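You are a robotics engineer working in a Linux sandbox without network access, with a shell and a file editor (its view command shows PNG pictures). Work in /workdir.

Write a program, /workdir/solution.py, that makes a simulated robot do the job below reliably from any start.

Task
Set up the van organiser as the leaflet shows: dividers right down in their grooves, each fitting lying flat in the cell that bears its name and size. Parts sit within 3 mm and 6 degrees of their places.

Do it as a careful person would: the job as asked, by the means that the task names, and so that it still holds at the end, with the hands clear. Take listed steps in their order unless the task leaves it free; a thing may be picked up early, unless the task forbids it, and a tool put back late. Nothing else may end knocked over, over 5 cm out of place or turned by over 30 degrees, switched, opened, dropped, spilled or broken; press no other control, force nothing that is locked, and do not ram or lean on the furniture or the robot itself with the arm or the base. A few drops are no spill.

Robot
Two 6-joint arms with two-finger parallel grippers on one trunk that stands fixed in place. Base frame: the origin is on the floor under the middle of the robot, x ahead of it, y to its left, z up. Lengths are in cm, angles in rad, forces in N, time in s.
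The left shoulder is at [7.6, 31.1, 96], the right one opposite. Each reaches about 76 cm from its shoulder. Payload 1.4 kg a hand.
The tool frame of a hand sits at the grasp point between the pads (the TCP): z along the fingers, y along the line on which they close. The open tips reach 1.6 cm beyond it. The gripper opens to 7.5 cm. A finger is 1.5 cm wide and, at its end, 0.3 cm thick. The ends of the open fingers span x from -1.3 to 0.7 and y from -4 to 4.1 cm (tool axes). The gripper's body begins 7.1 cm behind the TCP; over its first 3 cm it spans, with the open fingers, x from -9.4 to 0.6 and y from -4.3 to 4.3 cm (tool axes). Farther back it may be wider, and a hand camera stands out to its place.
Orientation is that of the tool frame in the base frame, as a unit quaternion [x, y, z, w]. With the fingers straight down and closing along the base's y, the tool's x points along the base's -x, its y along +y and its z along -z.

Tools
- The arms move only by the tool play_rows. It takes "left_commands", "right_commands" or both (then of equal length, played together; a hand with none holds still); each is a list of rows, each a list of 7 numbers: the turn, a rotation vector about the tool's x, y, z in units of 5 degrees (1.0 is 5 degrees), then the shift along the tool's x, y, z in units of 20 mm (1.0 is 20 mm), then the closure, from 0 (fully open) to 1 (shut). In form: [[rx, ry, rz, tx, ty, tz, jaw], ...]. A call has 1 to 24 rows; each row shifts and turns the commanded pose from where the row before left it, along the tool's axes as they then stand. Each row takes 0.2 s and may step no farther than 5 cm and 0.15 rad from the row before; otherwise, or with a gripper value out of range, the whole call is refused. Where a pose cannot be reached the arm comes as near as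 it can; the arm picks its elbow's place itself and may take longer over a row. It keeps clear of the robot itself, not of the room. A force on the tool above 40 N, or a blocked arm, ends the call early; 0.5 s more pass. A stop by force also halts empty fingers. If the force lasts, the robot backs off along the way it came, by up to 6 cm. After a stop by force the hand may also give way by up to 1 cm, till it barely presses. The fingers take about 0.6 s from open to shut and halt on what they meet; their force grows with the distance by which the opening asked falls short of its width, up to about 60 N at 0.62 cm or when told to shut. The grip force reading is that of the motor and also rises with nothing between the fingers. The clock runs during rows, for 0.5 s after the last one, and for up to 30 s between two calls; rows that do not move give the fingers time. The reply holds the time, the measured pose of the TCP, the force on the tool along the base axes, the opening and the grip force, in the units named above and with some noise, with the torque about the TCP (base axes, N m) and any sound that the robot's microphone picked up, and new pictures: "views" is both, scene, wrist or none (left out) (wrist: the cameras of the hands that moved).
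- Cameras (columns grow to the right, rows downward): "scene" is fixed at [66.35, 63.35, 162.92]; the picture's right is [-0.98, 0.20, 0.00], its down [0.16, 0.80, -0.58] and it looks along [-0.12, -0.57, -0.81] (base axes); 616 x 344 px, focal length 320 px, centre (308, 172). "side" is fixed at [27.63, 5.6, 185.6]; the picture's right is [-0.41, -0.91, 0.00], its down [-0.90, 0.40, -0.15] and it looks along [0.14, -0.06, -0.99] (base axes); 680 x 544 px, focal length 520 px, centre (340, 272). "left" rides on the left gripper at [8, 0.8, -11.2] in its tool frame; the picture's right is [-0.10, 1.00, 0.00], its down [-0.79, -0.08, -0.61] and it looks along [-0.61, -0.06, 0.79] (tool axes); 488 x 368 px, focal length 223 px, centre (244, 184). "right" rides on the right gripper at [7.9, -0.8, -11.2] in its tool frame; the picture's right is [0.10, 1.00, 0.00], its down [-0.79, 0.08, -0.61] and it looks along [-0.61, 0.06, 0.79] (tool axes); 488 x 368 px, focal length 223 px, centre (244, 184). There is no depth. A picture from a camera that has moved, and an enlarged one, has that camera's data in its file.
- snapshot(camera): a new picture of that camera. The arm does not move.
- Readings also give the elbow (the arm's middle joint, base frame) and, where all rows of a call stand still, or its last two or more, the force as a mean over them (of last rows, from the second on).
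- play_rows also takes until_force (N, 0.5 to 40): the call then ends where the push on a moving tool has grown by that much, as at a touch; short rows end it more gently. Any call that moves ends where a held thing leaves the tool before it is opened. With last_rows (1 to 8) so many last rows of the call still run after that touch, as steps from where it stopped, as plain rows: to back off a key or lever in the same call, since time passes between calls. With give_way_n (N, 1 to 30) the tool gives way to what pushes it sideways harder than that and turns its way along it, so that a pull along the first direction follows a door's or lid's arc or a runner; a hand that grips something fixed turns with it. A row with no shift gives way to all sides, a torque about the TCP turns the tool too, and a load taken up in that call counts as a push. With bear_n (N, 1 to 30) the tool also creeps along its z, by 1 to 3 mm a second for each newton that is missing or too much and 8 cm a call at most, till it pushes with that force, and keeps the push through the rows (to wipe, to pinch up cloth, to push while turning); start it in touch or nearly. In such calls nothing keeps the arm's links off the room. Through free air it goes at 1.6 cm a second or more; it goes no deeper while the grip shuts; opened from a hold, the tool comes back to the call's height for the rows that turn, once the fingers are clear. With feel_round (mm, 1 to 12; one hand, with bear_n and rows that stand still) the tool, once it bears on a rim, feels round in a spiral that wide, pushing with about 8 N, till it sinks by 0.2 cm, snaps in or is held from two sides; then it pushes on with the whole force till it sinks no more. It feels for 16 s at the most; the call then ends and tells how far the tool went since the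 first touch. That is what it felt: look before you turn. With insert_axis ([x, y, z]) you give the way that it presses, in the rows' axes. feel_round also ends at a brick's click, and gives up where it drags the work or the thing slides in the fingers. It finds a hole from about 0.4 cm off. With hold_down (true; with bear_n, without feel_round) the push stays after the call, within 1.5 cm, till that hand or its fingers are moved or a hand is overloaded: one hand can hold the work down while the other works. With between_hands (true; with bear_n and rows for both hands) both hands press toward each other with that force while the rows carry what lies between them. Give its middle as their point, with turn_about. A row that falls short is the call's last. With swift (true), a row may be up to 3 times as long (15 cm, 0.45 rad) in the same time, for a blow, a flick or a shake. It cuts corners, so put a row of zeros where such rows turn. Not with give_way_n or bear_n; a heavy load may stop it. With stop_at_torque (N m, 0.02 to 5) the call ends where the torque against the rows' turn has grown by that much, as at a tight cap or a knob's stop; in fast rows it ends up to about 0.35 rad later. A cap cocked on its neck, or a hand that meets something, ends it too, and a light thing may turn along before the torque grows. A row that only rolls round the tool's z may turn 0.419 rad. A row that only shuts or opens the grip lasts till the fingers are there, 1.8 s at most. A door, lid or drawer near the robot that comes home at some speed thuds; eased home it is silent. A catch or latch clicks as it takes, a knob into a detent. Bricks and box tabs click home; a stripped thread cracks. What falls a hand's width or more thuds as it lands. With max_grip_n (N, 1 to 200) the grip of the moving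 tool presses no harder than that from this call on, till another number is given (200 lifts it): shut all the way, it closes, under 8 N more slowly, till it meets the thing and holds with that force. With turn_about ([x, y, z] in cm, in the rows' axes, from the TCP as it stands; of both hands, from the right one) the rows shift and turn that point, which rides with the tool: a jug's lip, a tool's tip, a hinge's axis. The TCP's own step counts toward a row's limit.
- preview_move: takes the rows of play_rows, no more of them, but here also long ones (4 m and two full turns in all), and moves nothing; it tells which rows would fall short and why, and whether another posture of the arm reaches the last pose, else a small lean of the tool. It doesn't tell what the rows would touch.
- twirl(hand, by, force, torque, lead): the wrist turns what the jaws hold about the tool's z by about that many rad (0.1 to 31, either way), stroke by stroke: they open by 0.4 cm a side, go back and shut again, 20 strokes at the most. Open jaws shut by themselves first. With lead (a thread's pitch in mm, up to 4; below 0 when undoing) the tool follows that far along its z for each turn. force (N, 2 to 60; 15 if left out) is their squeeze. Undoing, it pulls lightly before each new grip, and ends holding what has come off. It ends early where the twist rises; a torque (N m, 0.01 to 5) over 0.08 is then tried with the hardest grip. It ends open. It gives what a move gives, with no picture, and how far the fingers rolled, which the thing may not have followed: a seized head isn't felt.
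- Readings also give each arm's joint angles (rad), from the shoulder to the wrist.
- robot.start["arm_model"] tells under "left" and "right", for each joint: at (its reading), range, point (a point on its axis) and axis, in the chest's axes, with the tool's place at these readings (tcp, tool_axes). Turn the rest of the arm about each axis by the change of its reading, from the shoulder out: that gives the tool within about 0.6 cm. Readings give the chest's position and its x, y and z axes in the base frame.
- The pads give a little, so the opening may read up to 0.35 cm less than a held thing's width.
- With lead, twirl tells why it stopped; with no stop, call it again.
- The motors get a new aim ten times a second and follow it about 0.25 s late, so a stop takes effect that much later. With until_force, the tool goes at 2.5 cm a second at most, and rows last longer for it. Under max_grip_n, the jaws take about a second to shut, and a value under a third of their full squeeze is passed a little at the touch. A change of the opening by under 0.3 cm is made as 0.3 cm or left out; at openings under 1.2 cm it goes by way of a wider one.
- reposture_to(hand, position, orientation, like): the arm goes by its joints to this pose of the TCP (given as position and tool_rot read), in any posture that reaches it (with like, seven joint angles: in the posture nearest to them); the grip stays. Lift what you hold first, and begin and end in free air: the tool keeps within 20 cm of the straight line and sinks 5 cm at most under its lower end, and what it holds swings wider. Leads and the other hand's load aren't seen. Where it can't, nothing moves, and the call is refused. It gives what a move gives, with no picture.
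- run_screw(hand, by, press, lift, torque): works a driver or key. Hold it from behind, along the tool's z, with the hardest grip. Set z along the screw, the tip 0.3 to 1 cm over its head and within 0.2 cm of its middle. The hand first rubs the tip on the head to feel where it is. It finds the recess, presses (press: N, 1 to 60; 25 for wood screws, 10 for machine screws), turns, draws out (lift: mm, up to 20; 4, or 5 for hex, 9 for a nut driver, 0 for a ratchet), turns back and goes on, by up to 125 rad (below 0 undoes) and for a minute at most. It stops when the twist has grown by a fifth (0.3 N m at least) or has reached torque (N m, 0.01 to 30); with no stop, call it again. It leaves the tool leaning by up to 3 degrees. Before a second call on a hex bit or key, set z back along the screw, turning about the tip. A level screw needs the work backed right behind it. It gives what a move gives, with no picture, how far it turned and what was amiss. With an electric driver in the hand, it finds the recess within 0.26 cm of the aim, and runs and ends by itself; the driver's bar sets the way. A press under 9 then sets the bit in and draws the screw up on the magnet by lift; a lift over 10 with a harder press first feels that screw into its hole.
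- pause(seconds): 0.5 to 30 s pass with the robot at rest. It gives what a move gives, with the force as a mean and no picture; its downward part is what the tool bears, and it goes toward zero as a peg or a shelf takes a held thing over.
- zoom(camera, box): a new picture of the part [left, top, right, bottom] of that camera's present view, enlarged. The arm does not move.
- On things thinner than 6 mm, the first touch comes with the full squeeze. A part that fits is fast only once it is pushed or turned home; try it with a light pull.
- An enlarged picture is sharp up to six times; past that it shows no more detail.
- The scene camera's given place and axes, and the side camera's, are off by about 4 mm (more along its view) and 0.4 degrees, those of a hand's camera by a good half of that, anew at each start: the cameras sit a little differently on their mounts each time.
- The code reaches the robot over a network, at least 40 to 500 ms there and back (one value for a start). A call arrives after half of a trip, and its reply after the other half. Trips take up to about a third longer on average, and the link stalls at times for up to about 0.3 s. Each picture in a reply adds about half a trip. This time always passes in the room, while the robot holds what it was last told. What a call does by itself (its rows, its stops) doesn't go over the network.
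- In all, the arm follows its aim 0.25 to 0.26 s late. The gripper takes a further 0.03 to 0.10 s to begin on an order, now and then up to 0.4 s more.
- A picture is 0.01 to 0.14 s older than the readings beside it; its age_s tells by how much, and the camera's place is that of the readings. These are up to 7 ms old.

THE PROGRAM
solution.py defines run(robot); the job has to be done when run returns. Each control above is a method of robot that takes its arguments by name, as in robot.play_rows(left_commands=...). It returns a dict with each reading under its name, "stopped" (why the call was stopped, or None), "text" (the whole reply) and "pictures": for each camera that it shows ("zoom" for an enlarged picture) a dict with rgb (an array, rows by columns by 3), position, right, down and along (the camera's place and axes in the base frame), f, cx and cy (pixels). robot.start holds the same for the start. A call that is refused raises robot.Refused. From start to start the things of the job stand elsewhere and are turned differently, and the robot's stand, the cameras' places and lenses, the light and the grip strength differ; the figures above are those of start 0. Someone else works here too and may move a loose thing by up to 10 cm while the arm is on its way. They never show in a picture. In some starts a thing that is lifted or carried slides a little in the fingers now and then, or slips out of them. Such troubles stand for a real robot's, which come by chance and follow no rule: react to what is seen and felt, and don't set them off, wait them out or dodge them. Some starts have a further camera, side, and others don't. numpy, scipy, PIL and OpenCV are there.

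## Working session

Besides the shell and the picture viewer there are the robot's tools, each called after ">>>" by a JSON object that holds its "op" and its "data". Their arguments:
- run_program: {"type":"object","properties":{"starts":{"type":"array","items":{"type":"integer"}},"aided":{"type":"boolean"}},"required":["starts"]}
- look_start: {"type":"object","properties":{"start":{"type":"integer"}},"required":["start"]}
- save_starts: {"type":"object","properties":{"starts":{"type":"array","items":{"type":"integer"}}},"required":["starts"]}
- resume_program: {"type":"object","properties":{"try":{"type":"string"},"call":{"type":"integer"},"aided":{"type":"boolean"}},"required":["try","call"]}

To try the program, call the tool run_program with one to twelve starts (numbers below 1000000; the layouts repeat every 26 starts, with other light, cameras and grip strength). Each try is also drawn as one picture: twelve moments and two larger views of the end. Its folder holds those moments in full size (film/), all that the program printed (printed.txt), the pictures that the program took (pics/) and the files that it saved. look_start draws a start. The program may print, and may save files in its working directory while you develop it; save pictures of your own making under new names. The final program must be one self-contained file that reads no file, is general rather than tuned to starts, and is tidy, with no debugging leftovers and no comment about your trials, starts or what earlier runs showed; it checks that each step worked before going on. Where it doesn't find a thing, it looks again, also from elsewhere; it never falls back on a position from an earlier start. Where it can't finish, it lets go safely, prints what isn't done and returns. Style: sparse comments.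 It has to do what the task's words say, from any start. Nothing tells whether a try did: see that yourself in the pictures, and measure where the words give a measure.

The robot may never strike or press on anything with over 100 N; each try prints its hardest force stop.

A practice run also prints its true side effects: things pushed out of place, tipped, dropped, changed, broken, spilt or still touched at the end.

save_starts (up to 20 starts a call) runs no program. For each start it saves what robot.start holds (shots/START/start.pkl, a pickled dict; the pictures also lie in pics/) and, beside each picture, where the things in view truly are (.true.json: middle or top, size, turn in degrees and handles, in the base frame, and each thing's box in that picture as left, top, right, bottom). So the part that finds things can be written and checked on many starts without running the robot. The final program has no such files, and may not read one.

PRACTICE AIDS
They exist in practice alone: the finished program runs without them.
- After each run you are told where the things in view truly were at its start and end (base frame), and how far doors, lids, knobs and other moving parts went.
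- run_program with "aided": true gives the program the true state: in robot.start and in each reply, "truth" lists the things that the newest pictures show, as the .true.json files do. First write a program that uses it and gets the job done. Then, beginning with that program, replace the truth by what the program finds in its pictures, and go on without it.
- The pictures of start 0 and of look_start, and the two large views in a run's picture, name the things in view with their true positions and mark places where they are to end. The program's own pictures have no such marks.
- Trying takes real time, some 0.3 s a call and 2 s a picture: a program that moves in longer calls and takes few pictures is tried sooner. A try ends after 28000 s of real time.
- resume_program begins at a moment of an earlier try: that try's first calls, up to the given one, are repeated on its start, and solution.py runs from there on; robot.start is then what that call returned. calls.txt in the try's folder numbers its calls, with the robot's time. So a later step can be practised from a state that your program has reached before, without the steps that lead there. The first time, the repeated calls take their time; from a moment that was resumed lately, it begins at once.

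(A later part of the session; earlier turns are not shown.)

```bash
cd /workdir && cat src/f_plan.py
```

```text
from b_things import *  #DEV

# ---------------------------------------------------------------- planning

LIFT = 5.0


def grasp_costs(arm, grasps, pose, solids, spare=0.05, overlap=0.0):
    """The cost of each grasp on a part at this pose; infinite where the hand can't be there."""
    tools = pose @ grasps.pose
    back = moved(tools, 2.0 * grasps.away @ pose[:3, :3].T)
    q = arm.joints(tools)
    room, cost = joint_room(q), np.full(len(tools), np.inf)
    ok = np.nonzero(room > spare)[0]
    if len(ok):
        room[ok] = np.minimum(room[ok], joint_room(arm.joints(moved(tools[ok], EZ * (LIFT + 0.5)))))
        ok, free = ok[room[ok] > spare], np.ones(len(tools))
        for poses, play in ((tools, PLAY), (back, PLAY), (tools, PLAY / 4)):
            free[ok] = np.minimum(free[ok], hand_clearance(solids, poses[ok], grasps.span[ok] + play, arm.side, 1.0))
            ok = ok[free[ok] > -overlap]
        cost[ok] = 5 * np.exp(-free[ok] / 0.2) + 3 * np.exp(-room[ok] / 0.09) + 5 * stretch(q[ok]) ** 0.6
    return cost


class Move:
    def __init__(self, cost=np.inf, arm=None, grasp=None, place=None, detour=False):
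        self.cost, self.arm, self.grasp, self.place, self.detour = cost, arm, grasp, place, detour


def cheapest(cost, count):
    best = np.argsort(cost)[:count]
    return best[np.isfinite(np.take(cost, best))]


def wariness(part, arm, grasps):
    """The grasps' own cost, raised for those like any that has failed."""
    return grasps.cost + sum(4 * np.exp(-norm(grasps.pose[:, :3, :3] - pose[:3, :3], axis=(1, 2)) / 0.4)
                             for failed, pose in part.failed if failed is arm)


def beside_other_hand(part, arm, other):
    """The cost of each grasp for the room that it leaves to a hand that holds the part out."""
    g, cost = part.grasps, 0
    for back in (0, 3) * bool(other.load):
        room = clearance(other.solids(), part.pose @ moved(g.pose, back * g.away), hand_balls(2.2, arm.side))
        cost = cost + np.where(room > 0.1, 2 * np.exp(-np.abs(room) / 0.5), np.inf)
    return cost


def near_edge(part, poses):
    """About 1 for a part so near the bench's edge that it might go over if it fell."""
    return np.exp((BENCH[0, 0] + 7 - apply(poses, part.middle[None])[..., 0, 0]) / 2.5)


def plan_move(arms, part, target, solids, stages, direct):
    """The next move of a part: to its target if one grasp will do, else to the best of the stages on the way."""
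    g, first, last = part.grasps, {}, {}
    for arm, other in itertools.permutations(arms):
        pick = np.inf if arm.load else beside_other_hand(part, arm, other) + grasp_costs(arm, g, part.pose, solids)
        first[arm], last[arm] = (wariness(part, arm, g) + cost for cost in (pick, grasp_costs(arm, g, target, solids)))
    best = Move()
    for arm, turn in itertools.product(arms * direct, part.turns):
        i = cheapest(first[arm], 8000 // len(part.turns))
        cost = first[arm][i] + grasp_costs(arm, g[i], target @ turn, solids)
        if len(i) and cost.min() < best.cost:
            best = Move(cost.min(), arm, g[i[cost.argmin()]], target @ turn)
    picks = {arm: varied(g, first[arm]) for arm in arms}
    puts = {arm: varied(g, last[arm]) for arm in arms}
    if best.cost < 4.5 or (direct and not any(map(len, puts.values()))):
        return best
    for stage in stages:
        def options(choice, costs):
            for arm, turn in itertools.product(arms, part.turns):
                i = choice[arm]
                if len(i):
                    cost = costs[arm][i] + grasp_costs(arm, g[i], stage @ turn, solids)
                    yield Move(cost.min(), arm, g[i[cost.argmin()]], stage @ turn, True)

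        move = min(options(picks, first), key=lambda m: m.cost, default=Move())
        move.cost += 1 + 2.5 * part.detours + 2 * near_edge(part, stage)
        if move.cost + 1 < best.cost:
            move.cost += min([30] + [m.cost for m in options(puts, last)])
            best = min(best, move, key=lambda m: m.cost)
    return best


def add_grasps(arms, part, solids, rng):
    """More grasps for a fitting that is hard to get at, bred from the best of many."""
    g = part.sample_grasps(rng, 40000, bold=True)
    for step in 0.1 * 0.7 ** np.arange(7):
        cost = g.cost + np.min([grasp_costs(arm, g, part.pose, solids, -0.15, 0.5) for arm in arms], 0)
        best = g[varied(g, cost)]
        if len(best.cost):
            part.grasps += best
            genes = np.repeat(best.genes, 100, 0)
            g = best + part.make_grasps(genes + rng.normal(0, step, genes.shape) * (part.BOLD[1] - part.BOLD[0]))


def varied(grasps, cost, count=40):
    """Cheap grasps that differ from one another."""
    chosen, cost = [], cost.copy()
    while len(chosen) < count and np.isfinite(cost.min()):
        i = cost.argmin()
        chosen.append(i)
        unlike = norm(grasps.pose[:, :3, :3] - grasps.pose[i, :3, :3], axis=(1, 2))
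        cost += 1.5 * np.exp(-unlike / 0.4)
        cost[i] = np.inf
    return np.array(chosen, int)


def free_places(part, solids, arms, tray, rng, count=70):
    """Places where a fitting can lie for a while, those that both hands reach well first."""
    x, y = grid(np.arange(-14.5, 8, 1.0), np.arange(-38, 39, 1.0))
    outside = (np.abs(x) > HALF_X + 2) | (np.abs(y) > HALF_Y + 2)
    spots = np.c_[x, y, 0 * x][outside]
    cells = apply(tray, np.array([[-ROW, -y, FLOOR] for y, _ in CELLS.values()]))
    spots = np.r_[spots[rng.integers(len(spots), size=1500)], np.repeat(cells, 25, 0)]
    R = rot(np.outer(rng.integers(24, size=len(spots)) * np.pi / 12, EZ))
    poses = frame(R, spots + EZ * part.radius - R @ part.middle)
    standing = [s for s in solids if s.bounds[1, 2] > FLOOR + 0.05]
    room = clearance(standing, poses, part.balls)
    poses = poses[(room > 0.6) & (poses[:, 0, 3] > BOARD[0, 0] + (6 if part.kind == 'coupling' else 1.8))]
    far = np.max([norm(poses[:, :2, 3] - arm.shoulder[:2], axis=1) for arm in arms], 0)
    near = np.min([norm(poses[:, :2, 3] - arm.shoulder[:2], axis=1) for arm in arms], 0)
    cost = np.where(np.arange(len(far)) % 3, far, near + 15) + 6 * near_edge(part, poses) + rng.normal(0, 4, len(far))
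    return poses[cheapest(cost, count)]


def plan_handover(giver, taker, solids, rng, count=6000):
    """Joints at which one hand holds a divider upright in the air, within easy reach of the other."""
    yaw, tilt = rng.normal(0, 0.5, count) + np.pi * rng.integers(2, size=count), rng.normal(0, 0.25, count)
    R = rot(np.outer(yaw, EZ)) @ rot(np.outer(tilt, EX))
    poses = frame(R, rng.uniform((-13, -22, 11), (2, 22, 19), (count, 3)))
    tools = poses @ inv(giver.grip)
    q = giver.joints(tools)
    reach = np.max([joint_room(taker.joints(poses @ frame(tool_turn(flip, 0.25), 5 * EZ))) for flip in (0, np.pi)], 0)
    cost = 4 * np.exp(-joint_room(q) / 0.2) + 4 * np.exp(-reach / 0.2) + 4 * tilt ** 2 + 0.08 * poses[:, 2, 3]
    cost += 2 * giver.side * tools[:, 1, 2]
    ok = cheapest(np.where(np.minimum(joint_room(q), reach) > 0.1, cost, np.inf), 500)
    ok = ok[clearance(solids, tools[ok], hand_balls(7.5, giver.side), 3.0) > 2.5] if len(ok) else ok
    return q[ok[0]] if len(ok) else None


def viewpoint(arm, point, distance, solids, unlike=(), side_wanted=EZ):
    """Joints from which the camera looks at a point, if possible from another side than the eyes in unlike."""
    slant, side, roll, ahead = grid(rad(np.arange(4, 62, 8)), rad(np.arange(0, 360, 30)), rad(np.arange(0, 360, 20)),
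                                    (0.25, 0.42))
    way = np.c_[np.sin(slant) * np.cos(side), np.sin(slant) * np.sin(side), np.cos(slant)]
    R = rot(np.cross(EZ, way) * (slant / np.sin(slant))[:, None]) @ rot(np.outer(roll, EZ)) @ DOWN
    tools = frame(R @ rot(np.outer(-ahead, EX)), point + distance * way) @ inv(arm.model.mount)
    q = arm.joints(tools)
    cost = 6 * (1 - way @ side_wanted) + 0.1 * norm(q - arm.q, axis=1) + 0.6 * (1 + tools[:, 2, 2]) - ahead + 0.1 * q[:, 5] ** 2
    cost += 8 * stretch(q) + sum(1.5 * np.exp(-(norm(way - unit(eye - point), axis=1) / 0.4) ** 2) for eye in unlike)
    ok = cheapest(np.where(joint_room(q) > 0.08, cost, np.inf), 900)
    ok = ok[clearance(solids, tools[ok], hand_balls(7.5, arm.side), 3.0) > 2.9] if len(ok) else ok
    return q[ok[0]] if len(ok) else None


def route(arm, goal, solids):
    """Joint poses by way of which the hand and its load get to the goal, with the more room the farther from the ends."""
    def spare(stops):
        path = arm.model.tool(np.vstack([np.linspace(a, b, 40) for a, b in zip([arm.q, *stops], stops)]))
        room = clearance(solids, path, arm.balls(), 2.5)
        way = np.r_[0, np.cumsum(norm(np.diff(path[:, :3, 3], axis=0), axis=1))]
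        wanted = np.minimum(room[0] + 0.12 * way, room[-1] + 0.12 * (way[-1] - way)).clip(None, 2.5) - 0.25
        return (room - wanted).min() - 9 * (room.min() < min(room[0] - 0.25, room[-1] - 0.25, 0.3))

    best = spare([goal]), [goal]
    tools = arm.model.tool(np.array([arm.q, goal]))
    for up, back in ((3, 0), (6, 0), (4, 6), (8, 6), (10, 0), (10, 12), (5, 14), (14, 8)):
        if best[0] > 0:
            break
        inward = unit((arm.shoulder - tools[:, :3, 3]) * [1, 1, 0])
        via = np.clip(arm.joints(moved(tools, EZ * up + back * inward)), LIMITS[:, 0] + 0.08, LIMITS[:, 1] - 0.08)
        for stops in ([via[0], goal], [via[1], goal], [*via, goal]):
            least = spare(stops)
            if least > min(best[0] + 0.05, 0) and best[0] <= 0:
                best = least, stops
    if best[0] < -0.3: dbg('TIGHT route', best[0], tools[:, :3, 3].ravel())  #DBG
    if best[0] < -9:
        raise Trouble('no free way for the hand')
    return best[1]
```

```bash
cd /workdir && sed -n 1,330p src/h_job.py
```

```text
from g_look import *  #DEV

# ---------------------------------------------------------------- the job

PATIENCE = 7000  # seconds


class Job(Bench):
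    def opening(self, arm, tool, away, width, part):
        """As wide as the fingers can open here with room to spare."""
        tools = moved(tool, np.outer((0, 1, 2), away))
        rooms = [clearance(self.solids(part), tools, hand_balls(width + play, arm.side), 0.3).min() + 0.01 * play
                 for play in (PLAY, 1.4, 2.0)]
        return min(7.5, width + (PLAY, 1.4, 2.0)[np.argmax(rooms)])

    def home_in(self, arm, part, edgewise):
        """Corrects the pose of a part that the hand is about to take."""
        view, others = self.look_closely(arm, part), self.solids(part)
        if part.kind == 'divider':
            pose, share = fit_part(part, part.pose, [view], others, YELLOW, FACE_ON if edgewise else EDGE_ON)
        else:
            pose, share = best_fit(fit_part(part, part.pose, [view], others, s, NUDGED) for s in (FINE, ROUGH[2:] + FINE))
        note('home', view, part, pose, share, others)  #DBG
        if share < part.PROOF - 0.1:
            raise Trouble(f'the {part.name} has gone')
        self.correct(part, pose)

    def pick(self, part, move):
        arm, grasp, planned = move.arm, move.grasp, part.pose
        tips = apply(grasp.pose, 1.2 * EZ[None])
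        edgewise = part.kind == 'divider' and grasp.width > 1

        def stance(back, up=0):
            """The planned grasp, following the part's place and heading but not its slant."""
            turn = rot(EZ * rotvec(part.pose[:3, :3] @ planned[:3, :3].T)[2]) @ planned[:3, :3]
            R = turn @ grasp.pose[:3, :3]
            return frame(R, apply(part.pose, tips)[0] - 1.2 * R[:, 2] + back * turn @ grasp.away + up * EZ)

        self.use(arm)
        width = self.opening(arm, stance(0), planned[:3, :3] @ grasp.away, grasp.span, part)
        arm.closure = 1 - width / 7.5
        self.travel(arm, arm.joints(stance(2.5, 2.5)))
        for back in (2.5, 0):
            self.home_in(arm, part, edgewise)
            room = clearance(self.solids(part), stance(0)[None], hand_balls(width, arm.side))[0]
            if room < -0.2 or gap(planned, part.pose)[1] > 0.15 or joint_room(arm.joints(stance(0))) < 0.01:
                raise Trouble(f'the {part.name} lies differently')
            arm.line(stance(back), 0.7)
            arm.settle(stance(back), EZ, tries=4 if back else 6)
        there = arm.settle(stance(0), EZ, (0.3, 0.3, 0.25, 0.05, 0.05, 0.04), 6)
        dbg('    at', (untwist(inv(stance(0)) @ arm.tool) * [10, 10, 10, 57, 57, 57]).round(1), there, arm.q)  #DBG
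        if not there and (np.abs(arm.tool - stance(0))[:3, 3] > (0.8, 0.8, 0.45)).any():
            raise Trouble('the hand met something')
        if edgewise:
            arm.settle(stance(0), EZ, (0.15, 0.15, 0.2, 0.012, 0.012, 0.03), 6)
            arm.line(stance(-0.7), 0.25, free=False)
            dbg('    pressed', (untwist(inv(stance(0)) @ arm.tool) * [10, 10, 10, 57, 57, 57]).round(1), arm.reply[arm.name + '_wrist_force'])  #DBG
        arm.open_to(0, max_grip_n=25 if edgewise else 200)
        dbg('    shut', arm.width, grasp.width, (untwist(inv(stance(0)) @ arm.tool) * [10, 10, 10, 57, 57, 57]).round(1))  #DBG
        if not max(0.07, grasp.width - 0.5) < arm.width < grasp.width + (0.04 if grasp.width < 3 else 0.3):
            arm.open_to(width)
            raise Trouble(f'the {part.name} was missed')
        grip = inv(arm.tool) @ part.pose @ frame(p=tips[0]) @ flat(0, 0, 0, grasp.skew) @ frame(p=-tips[0])
        arm.take(part, moved(grip, -EY * apply(grip, tips * (part.kind != 'coupling'))[0, 1]))
        giver, low = self.other(arm), arm.tool
        if giver.load:
            giver.load = None
            giver.open_to(giver.width + 2)
            giver.line(giver.tool @ flat(0, 0, -5))
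            self.use(arm)
        self.rise(arm)
        if part.kind == 'divider' and self.in_tray(planned) and planned[2, 3] < RIM:
            self.look(arm)
            if self.tray_lost:
                arm.line(low, 0.5, free=False)
                raise Trouble('the divider is stuck in the tray')

    def rise(self, arm):
        """Straight up, till the fingers and what they hold are over the tray's rim."""
        part = arm.load
        lowest = min(s.bounds[0, 2] for s in part.solids(part.pose)) if part else arm.tool[2, 3] - 1.6
        if lowest < FLOOR + LIFT:
            arm.line(moved(arm.tool, EZ * max(1.5, FLOOR + LIFT - lowest)))

    def fit_held(self, arm, views, tries):
        """The first good fit of the held part by ever wider searches, or else the best."""
        part = arm.load
        pose, share, others = part.pose, 0.0, self.solids(part)
        for stages, spread in tries:
            if share < part.PROOF + 0.12:
                fit = fit_part(part, part.pose, views, others, stages, spread, inv(arm.grip) @ flat(0, 0, 1.2))
                pose, share = fit if fit[1] > share + 0.1 else (pose, share)
        for view in views: note('grip', view, part, pose, share, others)  #DBG
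        return pose, share

    def check_grip(self, arm):
        """Whether the hand's own camera shows the fitting about where it was in the fingers."""
        part = arm.load
        pose, share = self.fit_held(arm, [self.look_closely(arm, part)], [(FINE, GRIPPED / 2), (FINE, GRIPPED)])
        if share > part.PROOF:
            arm.take(part, inv(arm.tool) @ pose)
        return share > part.PROOF

    def check_from_side(self, arm):
        """Sees with the other hand how the part sits in the fingers."""
        part = arm.load
        if part.kind == 'divider':
            self.look(arm)
            views, tries = [], [(stages + YELLOW[2:], IN_PLANE) for stages in ([], ROUGH)]
        else:
            views, tries = [self.look_closely(arm, part)], [(FINE, GRIPPED), (ROUGH + FINE, 3 * GRIPPED), (2 * ROUGH + FINE, SWUNG)]
        views.append(self.look_closely(self.other(arm), part, guide=False))
        pose, share = self.fit_held(arm, views, tries)
        if share > part.PROOF - 0.1:
            arm.take(part, inv(arm.tool) @ pose)

    def lay(self, arm, part, place, careful):
        def stance(up):
            return moved(place() @ inv(arm.grip), up * EZ)

        arm.line(stance(0.9), 0.7)
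        if not self.check_grip(arm) and careful:
            raise Trouble(f'the {part.name} has slid in the fingers')
        arm.line(stance(0.1), 0.5)
        arm.settle(stance(0.04), apply(arm.grip, part.middle[None])[0], (0.06, 0.06, 0.08, 0.03, 0.03, 0.02))
        dbg('    down', (untwist(inv(place()) @ part.pose) * [10, 10, 10, 57, 57, 57]).round(1), arm.reply[arm.name + '_wrist_force'])  #DBG
        if part.pose[2, 3] > place()[2, 3] + 0.6:
            raise Trouble(f'the {part.name} does not go down')

    def slot(self, arm, part, place):
        """The near corner goes in first and up to its wall, so that the far corner clears the other wall."""
        near = -np.sign(place()[:3, 0] @ self.tray[:3, 0])
        corners = Divider.HALF * [[near, 0, -1], [-near, 0, -1]]

        def stance(depth, shift, lean):
            turn = frame(rot(EY * near * rad(lean)), corners[0] + [near * shift, 0, RIM - FLOOR - depth])
            return place() @ turn @ flat(*-corners[0]) @ inv(arm.grip)

        arm.line(stance(-0.5, -0.2, 5), 0.5)
        self.check_from_side(arm)
        point = apply(arm.grip, corners)[0]
        arm.settle(stance(-0.3, -0.2, 5), point, (0.08, 0.06, 0.15, 0.03, 0.012, 0.012))
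        for depth, shift, lean, tries in ((0.4, -0.2, 5, 2), (0.42, 0.12, 5, 2), (1.3, 0.18, 5, 0), (2.3, 0.2, 0, 0)):
            goal = stance(depth, shift, lean)
            arm.line(goal, 0.3, free=False)
            arm.settle(goal, point, (0.12, 0.15, 0.12, 0.04, 0.02, 0.02), tries, limit=1.2)
            arm.settle(goal, point, (0.24, 0.22, 0.35, 0.04, 0.03, 0.02), 3 * (depth < 2), limit=1.2)
            short = apply(arm.tool, point[None])[0] - apply(goal, point[None])[0]
            dbg('    slot', depth, (short * 10).round(1), (untwist(inv(goal) @ arm.tool)[3:] * 57).round(1), arm.reply[arm.name + '_wrist_force'], truly(self, arm))  #DBG
            if depth < 2 and (short[2] > 0.7 or abs(short[1]) > 0.4):
                raise Trouble('the divider is not in its groove')
        self.check_from_side(arm)
        ends = apply(inv(place()) @ part.pose, corners) - corners
        dbg('    ends', ends.ravel() * 10)  #DBG
        if np.abs(ends[:, 1]).max() > 0.3 or ends[:, 2].max() > 2.6:
            raise Trouble('the divider is not in its groove')

    def stages(self, part, cells=True):
        """Places where a part can wait."""
        if part.kind != 'divider':
            places = free_places(part, self.solids(part), self.arms, self.tray, self.rng)
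            elsewhere = norm(places[:, :2, 3] - part.pose[:2, 3], axis=1) > 5 * bool(part.failed)
            return [place for place in places[elsewhere] if cells or not self.in_tray(place)]
        places = self.tray @ np.array([groove(-1, y) for y in SPARE_GROOVES])
        return places[clearance(self.shapes(self.parts, part), places, part.balls) > 0.5]

    def place_for_grip(self, arm, grasp, places):
        """The best of the places for the held part as it sits in the fingers, or None."""
        part = arm.load
        held = Grasps(inv(arm.grip)[None], grasp.away[None], np.array([grasp.width - 0.4]), 0)
        options = [place @ turn for place in places for turn in part.turns]
        solids = self.solids(part)
        best = cheapest([grasp_costs(arm, held, moved(place, 0.15 * EZ), solids, 0.01)[0] for place in options], 1)
        return options[best[0]] if len(best) else None

    def place(self, part, move):
        """Sets the held part down as planned or, if that won't work, wherever it can wait."""
        arm, spot, tray = move.arm, move.place, move.tray

        def place():
            return self.tray @ inv(tray) @ spot if self.in_tray(spot) else spot

        for attempt in range(7):
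            try:
                self.find_tray([arm])
                if attempt > 3 or self.place_for_grip(arm, move.grasp, [place()]) is None:
                    spare = self.place_for_grip(arm, move.grasp, self.stages(part))
                    spot, tray = (spot, tray) if spare is None else (spare, self.tray)
                    self.use(arm)
                self.travel(arm, arm.joints(moved(place() @ inv(arm.grip), (LIFT + 0.3) * EZ)))
                in_view = part.kind != 'divider' and self.check_grip(arm)
                if part.kind == 'coupling' or not in_view:
                    side = unit(EZ - 1.1 * arm.side * self.tray[:3, 1])
                    self.aim([self.other(arm)], part.pose[:3, 3] - 1.8 * EZ, (29, 33, 38, 25), side=side)
                    self.check_from_side(arm)
                if self.place_for_grip(arm, move.grasp, [place()]) is None and attempt < 2:
                    raise Trouble(f'the {part.name} has slid in the fingers')
                self.slot(arm, part, place) if part.kind == 'divider' else self.lay(arm, part, place, in_view and attempt < 1)
                break
            except Trouble as trouble:
                dbg('TROUBLE placing', part.name, trouble)  #DBG
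                if not arm.holding:
                    raise trouble
                self.rise(arm)
        else:
            raise Trouble(f'the {part.name} could not be set down')
        away = place()[:3, :3] @ move.grasp.away
        arm.load, part.pose = None, place()
        if part.kind != 'divider':
            arm.open_to(arm.width + 0.4, rest=5)  # a gap so small that nothing rolls away
        arm.open_to(self.opening(arm, arm.tool, away, move.grasp.width, part))
        arm.line(moved(arm.tool, 2.5 * away), 0.7)
        self.rise(arm)

    def let_go(self):
        """Lowers whatever is held till it touches, opens and brings the hands up."""
        for arm in self.arms:
            with contextlib.suppress(Trouble):
                if arm.holding:
                    steps = moved(arm.tool, -np.outer(np.arange(0.25, 25, 0.25), EZ))
                    free = clearance(self.solids(arm.load), steps, arm.balls()) > 0
                    arm.line(steps[free.argmin()], 0.5, free=False)
            with contextlib.suppress(Trouble):
                if arm.load:
                    if not arm.holding:
                        self.lose(arm.load)
                    arm.load = None
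                    arm.open_to(arm.width + PLAY)
                self.rise(arm)

    def hold_out(self, part):
        """Takes a fallen divider in any way and holds it upright in the air for the other hand."""
        g, solids = part.makeshift, self.solids(part)
        costs = np.array([wariness(part, arm, g) + grasp_costs(arm, g, part.pose, solids) for arm in self.arms])
        if not np.isfinite(costs.min()):
            raise Trouble('the hands cannot get at the divider')
        k, i = np.unravel_index(costs.argmin(), costs.shape)
        giver, taker = self.arms[k], self.arms[1 - k]
        dbg('PUT hold out', giver.name, costs.min(), part.pose[:3, 3], part.pose[:3, 1], g[i].width, g[i].pose[:3, 3], g[i].pose[:3, 2])  #DBG
        part.failed.append((giver, g[i].pose))
        self.pick(part, Move(arm=giver, grasp=g[i]))
        q = plan_handover(giver, taker, self.obstacles(giver), self.rng)
        if q is None:
            raise Trouble('the divider cannot be handed over')
        self.travel(giver, q)
        if not self.inspect(part):
            raise Trouble('the divider has slid in the fingers')

    def shift(self, part, direct=True):
        """One pick and place, towards the part's target."""
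        def plan():
            return plan_move(self.arms, part, self.tray @ part.target, self.solids(part), self.stages(part, direct), direct)

        move = plan()
        if part.kind == 'divider' and move.arm is None and abs(part.pose[2, 2]) < 0.97:
            self.hold_out(part)
            move = plan()
        elif part.kind != 'divider' and move.cost > 10:
            add_grasps(self.arms, part, self.solids(part), self.rng)
            move = plan()
        part.hemmed_in = move.arm is None
        if part.hemmed_in:
            raise Trouble(f'the hands cannot get at the {part.name}')
        move.tray = self.tray
        dbg('PUT', part.name, move.arm.name, round(move.cost, 1), 'from', part.pose[:3, 3].round(1), 'to', move.place[:3, 3].round(1), 'w', move.grasp.width, 'skew', round(float(move.grasp.skew), 2), 'gc', round(float(move.grasp.cost), 1), 'z', (part.pose @ move.grasp.pose)[:3, 2], max(a.reply['clock'] for a in self.arms))  #DBG
        part.failed.append((move.arm, move.grasp.pose))
        self.pick(part, move)
        self.place(part, move)
        part.failed.pop()
        part.detours = move.detour * (part.detours + 1)

    def in_the_way(self, part):
        """A stray part that lies in this one's place or, where the hands have no room, beside it or its place."""
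        for other in self.parts:
            if other is not part and other.pose is not None and not self.in_place(other):
                at_target, beside = clearance(self.shapes([other]), np.array([self.tray @ part.target, part.pose]), part.balls, 9)
                if at_target < -0.1 or (part.hemmed_in and other.kind != 'divider' and min(at_target, beside) < 4):
                    part.hemmed_in = False
                    return other
        return None

    def in_place(self, part, share=1.0):
        """Whether a part is within that share of the allowed error."""
        if part.pose is None:
            return False
        targets = self.tray @ part.target @ part.turns
        target = targets[gap(targets, part.pose)[1].argmin()]
        off = apply(inv(target) @ part.pose, part.middle[None])[0] - part.middle
        return norm(off) < 0.3 * share and gap(target, part.pose)[1] < rad(6) * share

    def locate(self, part):
        if self.clock > PATIENCE:
            raise Hopeless('it is taking too long')
        self.find_tray(self.arms)
        return (part.pose is not None and self.inspect(part)) or self.search(part)

    def set_aside(self, part):
        for _ in range(3):
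            try:
                return self.locate(part) and self.shift(part, direct=False)
            except Trouble as trouble:
                dbg('TROUBLE', part.name, trouble)  #DBG
                self.let_go()

    def is_done(self, part, share):
        """Whether a part is seen in its place. One that seems only just off gets a second look."""
        return any(self.locate(part) and self.in_place(part, share) for k in range(2) if k == 0 or self.in_place(part, 2.2))

    def put(self, part, share):
        """Looks and moves by turns till the part is seen in its place. Returns how many moves it began."""
        for moves in range(9):
            try:
                if self.is_done(part, max(share, min(0.9, 0.42 + 0.07 * moves))) or part.pose is None or moves == 8:
                    dbg('DONE', part.name, moves, self.clock)  #DBG
                    break
                other = self.in_the_way(part)
                self.set_aside(other) if other else self.shift(part)
            except Trouble as trouble:
                dbg('TROUBLE', part.name, trouble)  #DBG
                self.let_go()
        return moves

    def work(self):
        self.survey()
        for part in self.fittings:
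            with contextlib.suppress(Trouble):
                if part.kind == 'coupling' and self.locate(part) and abs(part.pose[2, 0]) > 0.1:
                    self.set_aside(part)
        for share in (0.66, 0.8, 0.85, 0.9):
            dbg('ROUND')  #DBG
```

```bash
cd /workdir && sed -n 330,350p src/h_job.py; ls runs/028_start125; cat runs/028_start125/printed.txt | head -40; head -5 runs/028_start125/calls.txt; wc -l runs/028_start125/calls.txt; grep -n -i "stop" runs/028_start125/calls.txt | head -20
```

```text
            dbg('ROUND')  #DBG
            if not sum(self.put(part, share) for part in self.parts):
                break

    def finish(self):
        self.let_go()
        for arm in self.arms:
            with contextlib.suppress(Trouble):
                self.park(arm)
        left = [part.name for part in self.parts if not self.in_place(part)]
        print('Not in place: ' + ', '.join(left) if left else 'All dividers and fittings are in place.')


def run(robot):
    job = Job(robot)
    try:
        job.work()
    except Exception as trouble:
        import traceback; dbg('CRASH', traceback.format_exc())  #DBG
        print(f'Stopped: {trouble}.')
    job.finish()
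calls.txt
film
film.png
pics
printed.txt
solution.py
All dividers and fittings are in place.
1 5.4 s play_rows
2 9.8 s play_rows
3 10.7 s play_rows
4 13.6 s play_rows
5 14.4 s play_rows
1023 runs/028_start125/calls.txt
```

```bash
cd /workdir && cat src/c_arm.py src/g_look.py
```

```text
from b_things import *  #DEV

# ---------------------------------------------------------------- one arm

class Calibration:
    """Where the tool truly is for given joint readings, learnt from pictures of the tray."""

    # Base in the tray's frame, camera mount, joint zeros, backlash, sag.
    SPREAD = np.r_[[1.5] * 3, rad([0.4, 0.4, 3]), [0.25] * 3, [rad(0.25)] * 3,
                   [rad(2.5)] * 6, [rad(0.06)] * 6, [rad(0.4)] * 3]
    USUAL = np.r_[np.zeros(18), rad([-0.15, -0.07, -0.01, -0.08, -0.17, -0.13, 0.1, 0.15, 0.4])]

    def __init__(self, side, base, mount):
        self.side, self.base0, self.mount0 = side, base, mount
        self.params = self.USUAL
        self.sights = []
        self.local = None

    @property
    def mount(self):
        return self.mount0 @ twist(self.params[6:12])

    @staticmethod
    def offsets(p, q, lean):
        a = np.sin(np.cumsum(q[..., 1:4], -1) - [0, BEND, 0]) * [0.7, 0.6, 0.3]
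        load = np.cumsum(a[..., ::-1], -1)[..., ::-1] - [1.0, 0.7, 0.1]
        return p[..., 12:18] + p[..., 18:24] * lean + (p[..., 24:27] * load) @ np.eye(6)[1:4]

    def offset(self, q, lean):
        d = self.offsets(self.params, q, lean)
        if self.local:
            d = d + self.local[1] * np.exp(-dot(q - self.local[0], q - self.local[0]) / 0.2)[..., None]
        return d

    def shortfall(self, T):
        """By how much a stretched arm falls short, near where that was last seen."""
        if not self.local:
            return 0
        off = T[..., :3, 3] - forward(self.local[0], self.side)[:3, 3]
        return self.local[2] * np.exp(-dot(off, off) / 150)[..., None]

    def tool(self, q, lean=0):
        T = forward(q + self.offset(q, lean), self.side)
        return self.base0 @ twist(self.params[:6]) @ moved(T, self.shortfall(T))

    def joints(self, T, lean=0):
        T = inv(self.base0 @ twist(self.params[:6])) @ T
        q = inverse(moved(T, -self.shortfall(T)), self.side)
        return q - self.offset(q - self.params[12:18], lean)

    def cameras(self, p, q, lean):
        tool = forward(q + self.offsets(p, q, lean), self.side)
        return self.base0 @ twist(p[..., :6]) @ tool @ self.mount0 @ twist(p[..., 6:12])

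    def learn(self, q, lean, camera, covariance):
        self.sights.append((q, lean, camera, covariance))
        q, lean, camera, covariance = map(np.array, zip(*self.sights))
        steps = np.r_[np.zeros((1, len(self.SPREAD))), np.diag(self.SPREAD) * 1e-3]
        weight, out = np.ones(len(q)), radial(-self.side * q[:, 0])[0] * 0.9 * stretch(q)[:, None]
        for _ in range(3):
            miss = untwist(inv(camera) @ self.cameras((self.params + steps)[:, None], q, lean))
            J = np.moveaxis(miss[1:] - miss[0], 0, -1) * 1e3
            play = np.dstack([J[..., 12:18] / self.SPREAD[12:18] * rad(0.12), J[..., :3] @ out[..., None] / self.SPREAD[0]])
            trust = np.linalg.inv(covariance + play @ np.swapaxes(play, 1, 2))
            W = trust * weight[:, None, None]
            H = np.einsum('nia,nij,njb->ab', J, W, J, optimize=True) + np.eye(len(self.SPREAD))
            step = -np.linalg.solve(H, np.einsum('nia,nij,nj->a', J, W, miss[0]) + (self.params - self.USUAL) / self.SPREAD)
            self.params = self.params + step * self.SPREAD
            rest = miss[0] + J @ step
            weight = 1 / (1 + np.einsum('ni,nij,nj->n', rest, trust, rest) / 30)
        pull = trust[-1] @ rest[-1]
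        given = -play[-1].T @ pull
        self.local = q[-1], rad(0.12) * given[:6], out[-1] * given[6]
        return pull


class Arm:
    """Moves in joint space and leads each joint by as much as its friction holds it back."""

    def __init__(self, robot, name, base):
        self.robot, self.name = robot, name
        self.side = 1 if name == 'left' else -1
        self.closure = 0.0
        self.load, self.grip, self.astray = None, None, False
        self.lag = rad([[-0.3, -2.1, -0.9, -1.3, -1.1, -0.9], [0.3, 1.4, 0.9, 1.15, 1.1, 0.9]])
        self.lean = np.zeros(6)
        self.q = None
        self.read(robot.start)
        self.aim = self.q
        mount = inv(forward(self.q, self.side)) @ camera_pose(robot.start['pictures'][name])
        self.model = Calibration(self.side, base, mount)

    def read(self, reply):
        R = Rotation.from_quat(reply[self.name + '_tool_rot']).as_matrix()
        q = inverse(frame(R, reply[self.name + '_position']), self.side)
        if self.q is not None:
            self.lean = np.clip(self.lean + (q - self.q) / rad(0.25), -1, 1)
        self.q, self.width, self.reply = q, reply[self.name + '_gripper_width'], reply

    @property
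    def tool(self):
        return self.model.tool(self.q, self.lean)

    @property
    def shoulder(self):
        return apply(self.model.base0, np.array([[6, 30 * self.side, 96]]))[0]

    @property
    def holding(self):
        return self.load is not None and self.width > 0.06

    def solids(self):
        """The hand and the forearm."""
        tool, half = self.tool, self.width / 2
        boxes = [[[x0, -half - y, z0], [x1, half + y, z1]] for x0, x1, y, z0, z1 in HAND_BOXES]
        wrist = apply(tool, np.array([[-4.4, 0, -16.6]]))[0]
        elbow = apply(self.model.base0, np.array([self.reply[self.name + '_elbow']]))[0]
        x = unit(elbow - wrist)
        y = unit(np.cross(EZ, x))
        forearm = Solid(frame(np.c_[x, y, np.cross(x, y)], (wrist + elbow) / 2), (norm(elbow - wrist) / 2, 6, 6), True)
        return [forearm] + [Solid.upright(box).placed(tool) for box in (*boxes, *BODY_BOXES)]

    def balls(self):
        """The hand and its load, in the tool's frame."""
        if not self.load:
            return hand_balls(max(self.width, 7.5 * (1 - self.closure)), self.side)
        load = self.load.balls
        return np.r_[hand_balls(self.width, self.side), np.c_[apply(self.grip, load[:, :3]), load[:, 3]]]

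    def joints(self, T):
        return self.model.joints(T, self.lean)

    def take(self, part, grip):
        self.load, self.grip = part, grip
        self.carry()

    def carry(self):
        if self.load:
            self.load.pose = self.tool @ self.grip

    def send(self, aims, rest=1, **options):
        """Plays rows through the given joint aims."""
        rows, marks, pose = [], [], forward(self.aim, self.side)
        for aim in np.clip(np.reshape(aims, (-1, 6)), LIMITS[:, 0] + 0.004, LIMITS[:, 1] - 0.004):
            far, turn = gap(pose, forward(aim, self.side))
            count = int(max(far / 4.2, turn / 0.13)) + 1
            marks += list(np.linspace(self.aim, aim, count + 1)[1:])
            for goal in forward(np.array(marks[-count:]), self.side):
                d = untwist(inv(pose) @ goal)
                rows.append([*map(float, np.r_[np.degrees(d[3:]) / 5, d[:3] / 2]), self.closure])
                pose = goal
            self.aim = aim
        rows += [[0.0] * 6 + [self.closure]] * rest
        marks += [self.aim] * rest
        for i in range(0, len(rows), 24):
            reply = self.robot.play_rows(**{self.name + '_commands': rows[i:i + 24]}, **options)
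            self.read(reply)
            self.carry()
            mark, short = marks[i:i + 24][-1], any('out of reach' in key for key in reply)
            if reply['stopped'] or short: dbg('STOP', self.name, reply['stopped'], repr(reply['text'][:900]), self.q, mark)  #DBG
            if reply['stopped'] or short:
                self.reset(self.q + self.lag.mean(0))
                if reply['stopped'] or (len(rows) > rest and np.abs(mark - self.q).max() > 0.1):
                    raise Trouble('the arm was stopped')
            if self.load and not self.holding:
                dbg('LOST', self.name, repr(reply['text'][:900]))  #DBG
                self.aim = mark
                raise Trouble(f'the {self.load.name} has slipped out')

    def reset(self, aim):
        """Rows count from the pose last commanded, so after a stop that pose is set anew."""
        pose = forward(aim, self.side)
        try:
            self.read(self.robot.reposture_to(hand=self.name, position=pose[:3, 3].tolist(), like=np.insert(aim, 2, 0).tolist(),
                                              orientation=Rotation.from_matrix(pose[:3, :3]).as_quat().tolist()))
            self.astray = False
        except self.robot.Refused as refusal:
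            dbg('REFUSED', refusal)  #DBG
            self.astray = True
        self.aim = aim

    def follow(self, path, free=True, **options):
        """Goes through the joint readings in path, one to a row."""
        path = np.vstack([self.q, path])
        middle, half = self.lag.mean(0), (self.lag[1] - self.lag[0]) / 2
        push = np.clip((self.aim - self.q - middle) / half, -1, 1)
        aims = []
        for a, b in zip(path, path[1:]):
            new = np.clip(push + (b - a) / rad(0.06), -1, 1)
            if not aims and np.abs(new - push).max() > 0.5:
                aims.append(a + middle + half * np.clip(new, np.minimum(push, -0.7), np.maximum(push, 0.7)))
            push = new
            aims.append(b + middle + half * push)
        self.send(aims, **options)
        if free:
            lag = self.aim - self.q
            for k, sign in enumerate((-1, 1)):
                went = (sign * (self.q - path[0]) > rad(0.4)) & (sign * push > 0.99)
                self.lag[k] += 0.4 * went * (1 - stretch(self.q) ** 0.4) * np.clip(lag - self.lag[k], -rad(1), rad(1))

    def line(self, goal, step=1.0, **options):
        start = self.tool
        far, turn = gap(start, goal)
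        count = int(max(far, turn * 20) / step) + 1
        self.follow(self.joints(between(start, goal, np.arange(1, count + 1) / count)), **options)

    def swing(self, q, **options):
        far, turn = gap(forward(self.q, self.side), forward(q, self.side))
        count = int(max(far / 2.6, turn / 0.09, np.abs(q - self.q).max() / 0.1)) + 3
        t = (1 - np.cos(np.pi * np.arange(1, count + 1) / count)) / 2
        self.follow(self.q + t[:, None] * (q - self.q), **options)
        if self.astray:
            self.reset(self.aim)

    def open_to(self, width, rest=2, **options):
        self.closure = float(np.clip(1 - width / 7.5, 0, 1))
        self.send([], rest, **options)

    def nudge(self, goal, point, slack, limit):
        """One small correction of the tool's point towards goal, by as few joints as will do.

        slack is the error that does not matter: along x, y, z and about them. True if no more than that was left.
        """
        poses = self.model.tool(self.q + np.r_[np.zeros((1, 6)), np.eye(6) * 1e-4], self.lean)
        miss = np.c_[apply(goal, point[None]) - apply(poses, point[None])[:, 0],
                     rotvec(goal[:3, :3] @ np.swapaxes(poses[:, :3, :3], 1, 2))] / slack
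        if np.abs(miss[0]).max() < 1:
            return True
        if norm(miss[0, :3] * slack[:3]) > limit or norm(miss[0, 3:] * slack[3:]) > limit / 12:
            dbg('MET', self.name, miss[0] * slack, self.q, np.degrees(self.aim - self.q), self.reply[self.name + '_wrist_force'])  #DBG
            raise Trouble('the hand met something')
        J = (miss[0] - miss[1:]).T / 1e-4
        sets = np.array(list(itertools.product((0, 1), repeat=6))[1:])
        A = J * sets[:, None]
        At = np.swapaxes(A, 1, 2)
        dq = np.linalg.solve(At @ A + np.eye(6) * 100, (At @ miss[0])[..., None])[..., 0]
        scatter = ((J * rad(0.17)) ** 2).sum(0)
        cost = ((miss[0] - dq @ J.T) ** 2).sum(1) + sets @ (0.6 * scatter + 0.03)
        cost += 1e3 * (joint_room(self.q + dq) < 0.005)
        best = cost.argmin()
        dq, used = dq[best], sets[best] > 0
        band = self.lag.mean(0) + np.outer([-0.4, 0.4], self.lag[1] - self.lag[0])
        lag = np.where(used, dq + np.where(dq > 0, self.lag[1], self.lag[0]), np.clip(self.aim - self.q, *band))
        stuck = used & (np.sign(dq) * (self.aim - self.q - lag) > -rad(0.1))
        lag = np.where(stuck, self.aim - self.q + np.sign(dq) * rad(0.12), lag)
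        self.send([self.q + lag], 0)
        return False

    def settle(self, goal, point=np.zeros(3), slack=(0.1, 0.1, 0.15, 0.03, 0.03, 0.02), tries=10, limit=2.2):
        return any(self.nudge(goal, point, np.array(slack), limit) for _ in range(tries))


def camera_pose(picture):
    U, _, V = np.linalg.svd(np.c_[picture['right'], picture['down'], picture['along']])
    return frame(U @ V, picture['position'])

from e_find import *  #DEV
from f_plan import *  #DEV

# ---------------------------------------------------------------- getting about and looking

class Bench:
    """The two arms, what they have seen and how they get about."""

    def __init__(self, robot):
        self.robot, self.rng = robot, np.random.default_rng(0)
        pictures = robot.start['pictures']
        tray = rough_tray([View(p, camera_pose(p)) for name, p in pictures.items() if name in ('scene', 'side')], WORK_AREA)
        self.arms = [Arm(robot, name, inv(tray)) for name in ('left', 'right')]
        self.dividers = [Divider(groove(row, y)) for row, ys in GROOVES.items() for y in ys]
        self.fittings = [Fitting(kind, size) for size in (22, 15) for kind in CELLS]
        self.parts = self.dividers + self.fittings
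        self.fixed = [Solid.upright(box) for box in (BOARD, TABLE, NEIGHBOURS, *RAILS, *CHOCKS)]
        self.fixed.append(Solid.upright(TRUNK).placed(inv(tray)))
        self.tray, self.tray_lost, self.slide = np.eye(4), False, np.zeros(3)
        self.unseen = [Solid.upright([[-22, -56, 0], [24, 50, 5]])]
        self.leaflet = [Solid.upright([[18, -40, 0], [45, 40, 30]])]
        self.busy = None

    @property
    def clock(self):
        return max(arm.reply['clock'] for arm in self.arms)

    def other(self, arm):
        return self.arms[arm is self.arms[0]]

    @staticmethod
    def shapes(parts, but=None):
        return [s for p in parts if p is not but and p.pose is not None for s in p.solids(p.pose)]

    def solids(self, but=None):
        return self.fixed + self.leaflet + [wall.placed(self.tray) for wall in TRAY] + self.shapes(self.parts, but)

    def obstacles(self, arm):
        unseen = self.unseen * any(part.pose is None for part in self.parts)
        return self.solids(arm.load) + self.other(arm).solids() + unseen

    def in_tray(self, pose):
        return pose is not None and (np.abs((inv(self.tray) @ pose)[:2, 3]) < (HALF_X, HALF_Y)).all()

    def shift_tray(self, tray):
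        for part in self.parts:
            if self.in_tray(part.pose):
                part.pose = tray @ inv(self.tray) @ part.pose
        self.tray = tray
        for arm in self.arms:
            arm.carry()

    def park(self, arm):
        goal = inverse(frame(DOWN, (23, 48 * arm.side, 100)), arm.side)
        if np.abs(goal - arm.q).max() > 0.1:
            self.travel(arm, goal)

    def use(self, arm):
        if not self.other(arm).load:
            self.park(self.other(arm))
        self.busy = arm

    def correct(self, part, pose):
        part.pose = pose
        for arm in self.arms:
            if arm.load is part:
                arm.grip = inv(arm.tool) @ pose

    def travel(self, arm, goal):
        for q in route(arm, goal, self.obstacles(arm)):
            arm.swing(q)

    def sight(self, arm, picture):
        """The camera's pose on the tray, from the picture, or None if the tray isn't seen well enough."""
        back, sure = inv(self.tray), len(arm.model.sights) >= 4
        guess = back @ arm.tool @ arm.model.mount
        solids = [solid.placed(back) for solid in self.shapes(self.parts) + self.other(arm).solids()]
        dump('look', arm.name, arm.q, arm.lean, arm.width, picture, solids, guess, arm.reply.get('truth'), self.slide, arm.model.base0, arm.model.mount0, bool(arm.load))  #DBG
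        fit = best_tray_fit(View(picture, guess, arm.model.mount, arm.width), solids, self.rng, self.tray_lost or not sure)
        lifted = sure and np.abs(apply(guess @ inv(fit.pose), WALLS[:, 0])[:, 2]).max() > 1.5 + stretch(arm.q)
        seen = fit.good and not lifted and (fit.firm or (sure and not self.tray_lost))
        self.tray_lost = not seen and (self.tray_lost or (sure and (fit.missing or (lifted and fit.firm))))
        dbg('      look', arm.name, 'no tray' if not seen else ((fit.pose @ inv(guess) @ back @ arm.tool)[:3, 3] - (back @ arm.tool)[:3, 3]) * 10, np.array(fit[2:]), 'MISSING' * int(self.tray_lost))  #DBG
        return fit if seen else None

    def learn(self, arm, fit):
        """Shares the error of the camera's expected pose between the arm's model and the tray's place."""
        G = untwist(inv(fit.pose) @ twist(np.eye(6)[[0, 1, 5]] * 1e-4) @ fit.pose).T * 1e4
        miss = untwist(inv(self.tray @ fit.pose) @ arm.tool @ arm.model.mount)
        wide, doubt = np.diag([2, 2, 0.1]) ** 2, np.diag([0.15] * 3 + [0.004] * 3) ** 2
        x, y, yaw = wide @ G.T @ np.linalg.solve(fit.covariance + doubt + G @ wide @ G.T, miss)
        if self.slide.any() and (np.hypot(x, y) > 0.6 + 1.5 * stretch(arm.q) or abs(yaw) > 0.025):
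            dbg('SHOVED', x, y, yaw, fit.firm)  #DBG
            if not fit.firm:
                self.tray_lost = True
                return
            self.shift_tray(self.tray @ flat(x, y, 0, yaw))
        G = G * self.slide
        x, y, yaw = self.slide * (G.T @ arm.model.learn(arm.q, arm.lean, self.tray @ fit.pose, fit.covariance + G @ G.T))
        self.shift_tray(self.tray @ flat(x, y, 0, yaw))

    def look(self, arm, guide=True):
        """A picture from the hand. Only a guide corrects what is known; else the picture is posed by the tray."""
        arm.send([], 1, views='wrist')
        picture = arm.reply['pictures'][arm.name]
        fit = self.sight(arm, picture)
        if fit and guide:
            self.learn(arm, fit)
        pose = self.tray @ fit.pose if fit and not guide else arm.tool @ arm.model.mount
        view = View(picture, pose, arm.model.mount, arm.width, self.tray)
        view.screens = self.other(arm).solids()
        view.picture = picture; view.truth = arm.reply.get('truth'); view.width = arm.width; watch_truth(view.truth)  #DBG
        return view

    def find_tray(self, arms):
        """If the tray is no longer where it was, looks for it from high up."""
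        views = []
        for y in (0, 0, 14, -14):
            if self.tray_lost:
                arm = self.aim(arms, apply(self.tray, y * EY[None])[0], (37, 33, 29), [view.eye for view in views])
                views += [self.look(arm)] if arm else []
                if arm and self.tray_lost:
                    self.shift_tray(rough_tray(views, np.zeros(3)))
                    self.look(arm)
                dbg('FIND TRAY', self.tray[:3, 3], self.tray_lost)  #DBG
        if self.tray_lost:
            raise Hopeless('the tray was not found')

    def look_closely(self, arm, part, guide=True):
        """An enlarged picture of where the part is thought to be."""
        view = self.look(arm, guide)
        if self.tray_lost:
            raise Trouble('the tray has moved')
        uv = view.project(np.vstack([s.outline() for s in part.solids(part.pose)]))
        low, high = np.clip([uv.min(0), uv.max(0)], 0, view.size)
        margin = 1.3 * view.f / norm(part.pose[:3, 3] - view.eye)
        half = view.size * np.clip((((high - low) / 2 + margin) / view.size).max(), 1 / 12, 1 / 2)
        middle = np.clip((low + high) / 2, half, view.size - half)
        reply = self.robot.zoom(camera=arm.name, box=[int(round(v)) for v in np.r_[middle - half, middle + half]])
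        close = View(reply['pictures']['zoom'], view.pose, view.mount, arm.width, self.tray)
        close.screens = view.screens
        close.picture = reply['pictures']['zoom']; close.truth = view.truth; close.width = arm.width  #DBG
        return close

    def aim(self, arms, point, distances, unlike=(), side=EZ):
        """Brings the camera of the first of the arms that can to look at a point. Returns that arm, or None."""
        for arm, distance in itertools.product(arms, distances):
            berth = [Solid(s.pose, s.half + 2.5) for s in self.other(arm).solids()[1:] if self.other(arm).load]
            q = viewpoint(arm, point, distance, self.obstacles(arm) + berth, unlike, side)
            if q is not None:
                with contextlib.suppress(Trouble):
                    self.use(arm)
                    arm.closure = 1.0
                    self.travel(arm, q)
                    return arm
        return None

    def nearest(self, point):
        return sorted(self.arms, key=lambda arm: norm(arm.shoulder - point) - 8 * (arm is self.busy))

    def calibrate(self, arm):
        """Looks at the tray from several sides till the arm's model is good."""
        eyes = []
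        for x, y, distance in ((-3, 3, 33), (-4, 8, 26), (0, -2, 28), (-5, 9, 22), (2, 6, 24), (-4, 2, 22), (0, 0, 32),
                               (-5, 12, 30), (-5, -4, 30), (0, 8, 28)):
            if len(arm.model.sights) < 6 and self.aim([arm], np.array([x, y * arm.side, 0.0]), [distance], eyes):
                eyes.append(self.look(arm).eye)
        if len(arm.model.sights) < 4:
            raise Hopeless('the tray was not found')

    def sweep(self, arm, earlier=()):
        """Pictures of this arm's half of the bench."""
        spots = (-13, 10), (-11, 35), (12, 36), (13, 22), (-2, 46), (15, 0)
        eyes = [view.eye for view in earlier]
        return [self.look(arm) for x, y in spots if self.aim([arm], np.array([x, y * arm.side, 0.0]), [31], eyes)]

    def survey(self):
        views = []
        for arm in self.arms[::-1]:
            self.calibrate(arm)
            views += self.sweep(arm)
        self.slide = np.array([0.1, 0.1, 0.005])
        foot = find_leaflet(views)
        if foot is not None:
            self.leaflet = leaflet_solids(foot)
        for divider, y in zip(self.dividers, RACK_Y):
            divider.pose = flat(RACK_X, y, Divider.HALF[2])
        for part, pose in find_fittings(self.fittings, views, self.solids()).items():
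            part.pose = pose

    def inspect(self, part):
        """Takes a close look at a part and corrects its pose; False if it isn't about there."""
        pose, share = (self.inspect_divider if part.kind == 'divider' else self.inspect_fitting)(part)
        if share < part.PROOF:
            self.lose(part)
        else:
            self.correct(part, part.upright(pose))
        return part.pose is not None

    def view_of(self, part, side=EZ):
        """A list with a close view of the part, from elsewhere than the last ones; empty if none can be had."""
        middle = apply(part.pose, part.middle[None])[0]
        arm = self.aim([arm for arm in self.nearest(middle) if not arm.load], middle, (22, 19, 27, 33), part.eyes[-2:], side)
        views = [self.look_closely(arm, part)] if arm else []
        part.eyes += [view.eye for view in views]
        return views

    def inspect_fitting(self, part):
        best = part.pose, 0.0
        for _ in range(3):
            for view in self.view_of(part) if best[1] < 0.78 else ():
                fit = refine(part, part.pose, view, self.solids(part), self.tray)
                note('inspect', view, part, *fit, self.solids(part))  #DBG
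                best = best_fit([best, fit])
                part.pose = best[0] if best[1] > part.PROOF else part.pose
        return best

    def inspect_divider(self, part):
        """Seen from both sides. A divider that is about in a groove and about down is right in it."""
        views = [view for way in (0.6, -0.6) for view in self.view_of(part, unit(EZ + way * part.pose[:3, 1] * [1, 1, 0]))]
        for view in views * int(self.in_tray(part.pose)):
            view.pose = self.tray @ inv(view.tray) @ view.pose
        others, seats = self.solids(part), self.tray @ SEATS
        far, turn = gap(seats, part.pose)
        starts = [(part.pose, s + YELLOW[:5]) for s in ([], ROUGH)] + [(part.pose, YELLOW[3:5])]
        fits = [fit_part(part, start, views, others, stages, TOPPLED) for start, stages in starts]
        for seat in seats[(far < 2.5) & (turn < 0.6)]:
            pose, share = fit_part(part, seat, views, others, YELLOW[3:5], TOPPLED / 4)
            fits.append((pose, share + 0.08))
        pose, share = best_fit(fits)
        for view in views: note('inspect', view, part, pose, share, others)  #DBG
        if abs(pose[2, 2]) < 0.9 and not bevels_below(pose, views):
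            pose = pose @ frame(rot(EX * np.pi))
        seated = (np.abs(untwist(inv(seats) @ pose)) < (0.8, 0.4, 0.25, 0.2, 0.05, 0.1)).all(1)
        return seats[seated.argmax()] if seated.any() else pose, share

    @staticmethod
    def lose(part):
        part.pose, part.last = None, part.pose[:3, 3] * [1, 1, 0]

    def search(self, part):
        """Looks for a part, first round where it last was and then all over the bench, twice."""
        views = []
        for wide in (False, True, True)[part.last is None:]:
            if wide:
                for arm in self.nearest(np.zeros(3)):
                    views += self.sweep(arm, views)
            else:
                for out in radial(np.arange(5) * 2 * np.pi / 5)[0]:
                    eyes = [view.eye for view in views]
                    arm = self.aim(self.nearest(part.last), part.last + 3 * out, (30, 25, 35), eyes, unit(EZ + 0.5 * out))
                    views += [self.look(arm)] if arm else []
            dump('search', [(v.picture, v.pose, v.mount, v.width, v.tray) for v in views], views[-1].truth, part.name, [(p.name, p.pose) for p in self.parts], self.tray, self.leaflet)  #DBG
            if part.kind == 'divider':
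                part.pose = find_stray(part, views, self.leaflet + self.shapes(self.dividers), self.solids(), self.rng)
            else:
                self.match_fittings(views)
            if part.pose is not None and self.inspect(part):
                return True
        return False

    def match_fittings(self, views):
        """Gives up the fittings whose places show empty, and finds all that are missing, large ones first."""
        for part in self.fittings:
            if part.pose is not None:
                share, weight = cover(part, part.pose, views, self.solids(part))
                dbg('    cover', part.name, share, weight)  #DBG
                if weight > 0.5 and share < -0.1:
                    self.lose(part)
        for part in sorted(self.fittings, key=area, reverse=True):
            if part.pose is None:
                alike = self.fixed[2:3] + self.leaflet + self.shapes(self.fittings)
                part.pose = find_stray(part, views, alike, self.solids(), self.rng)
```

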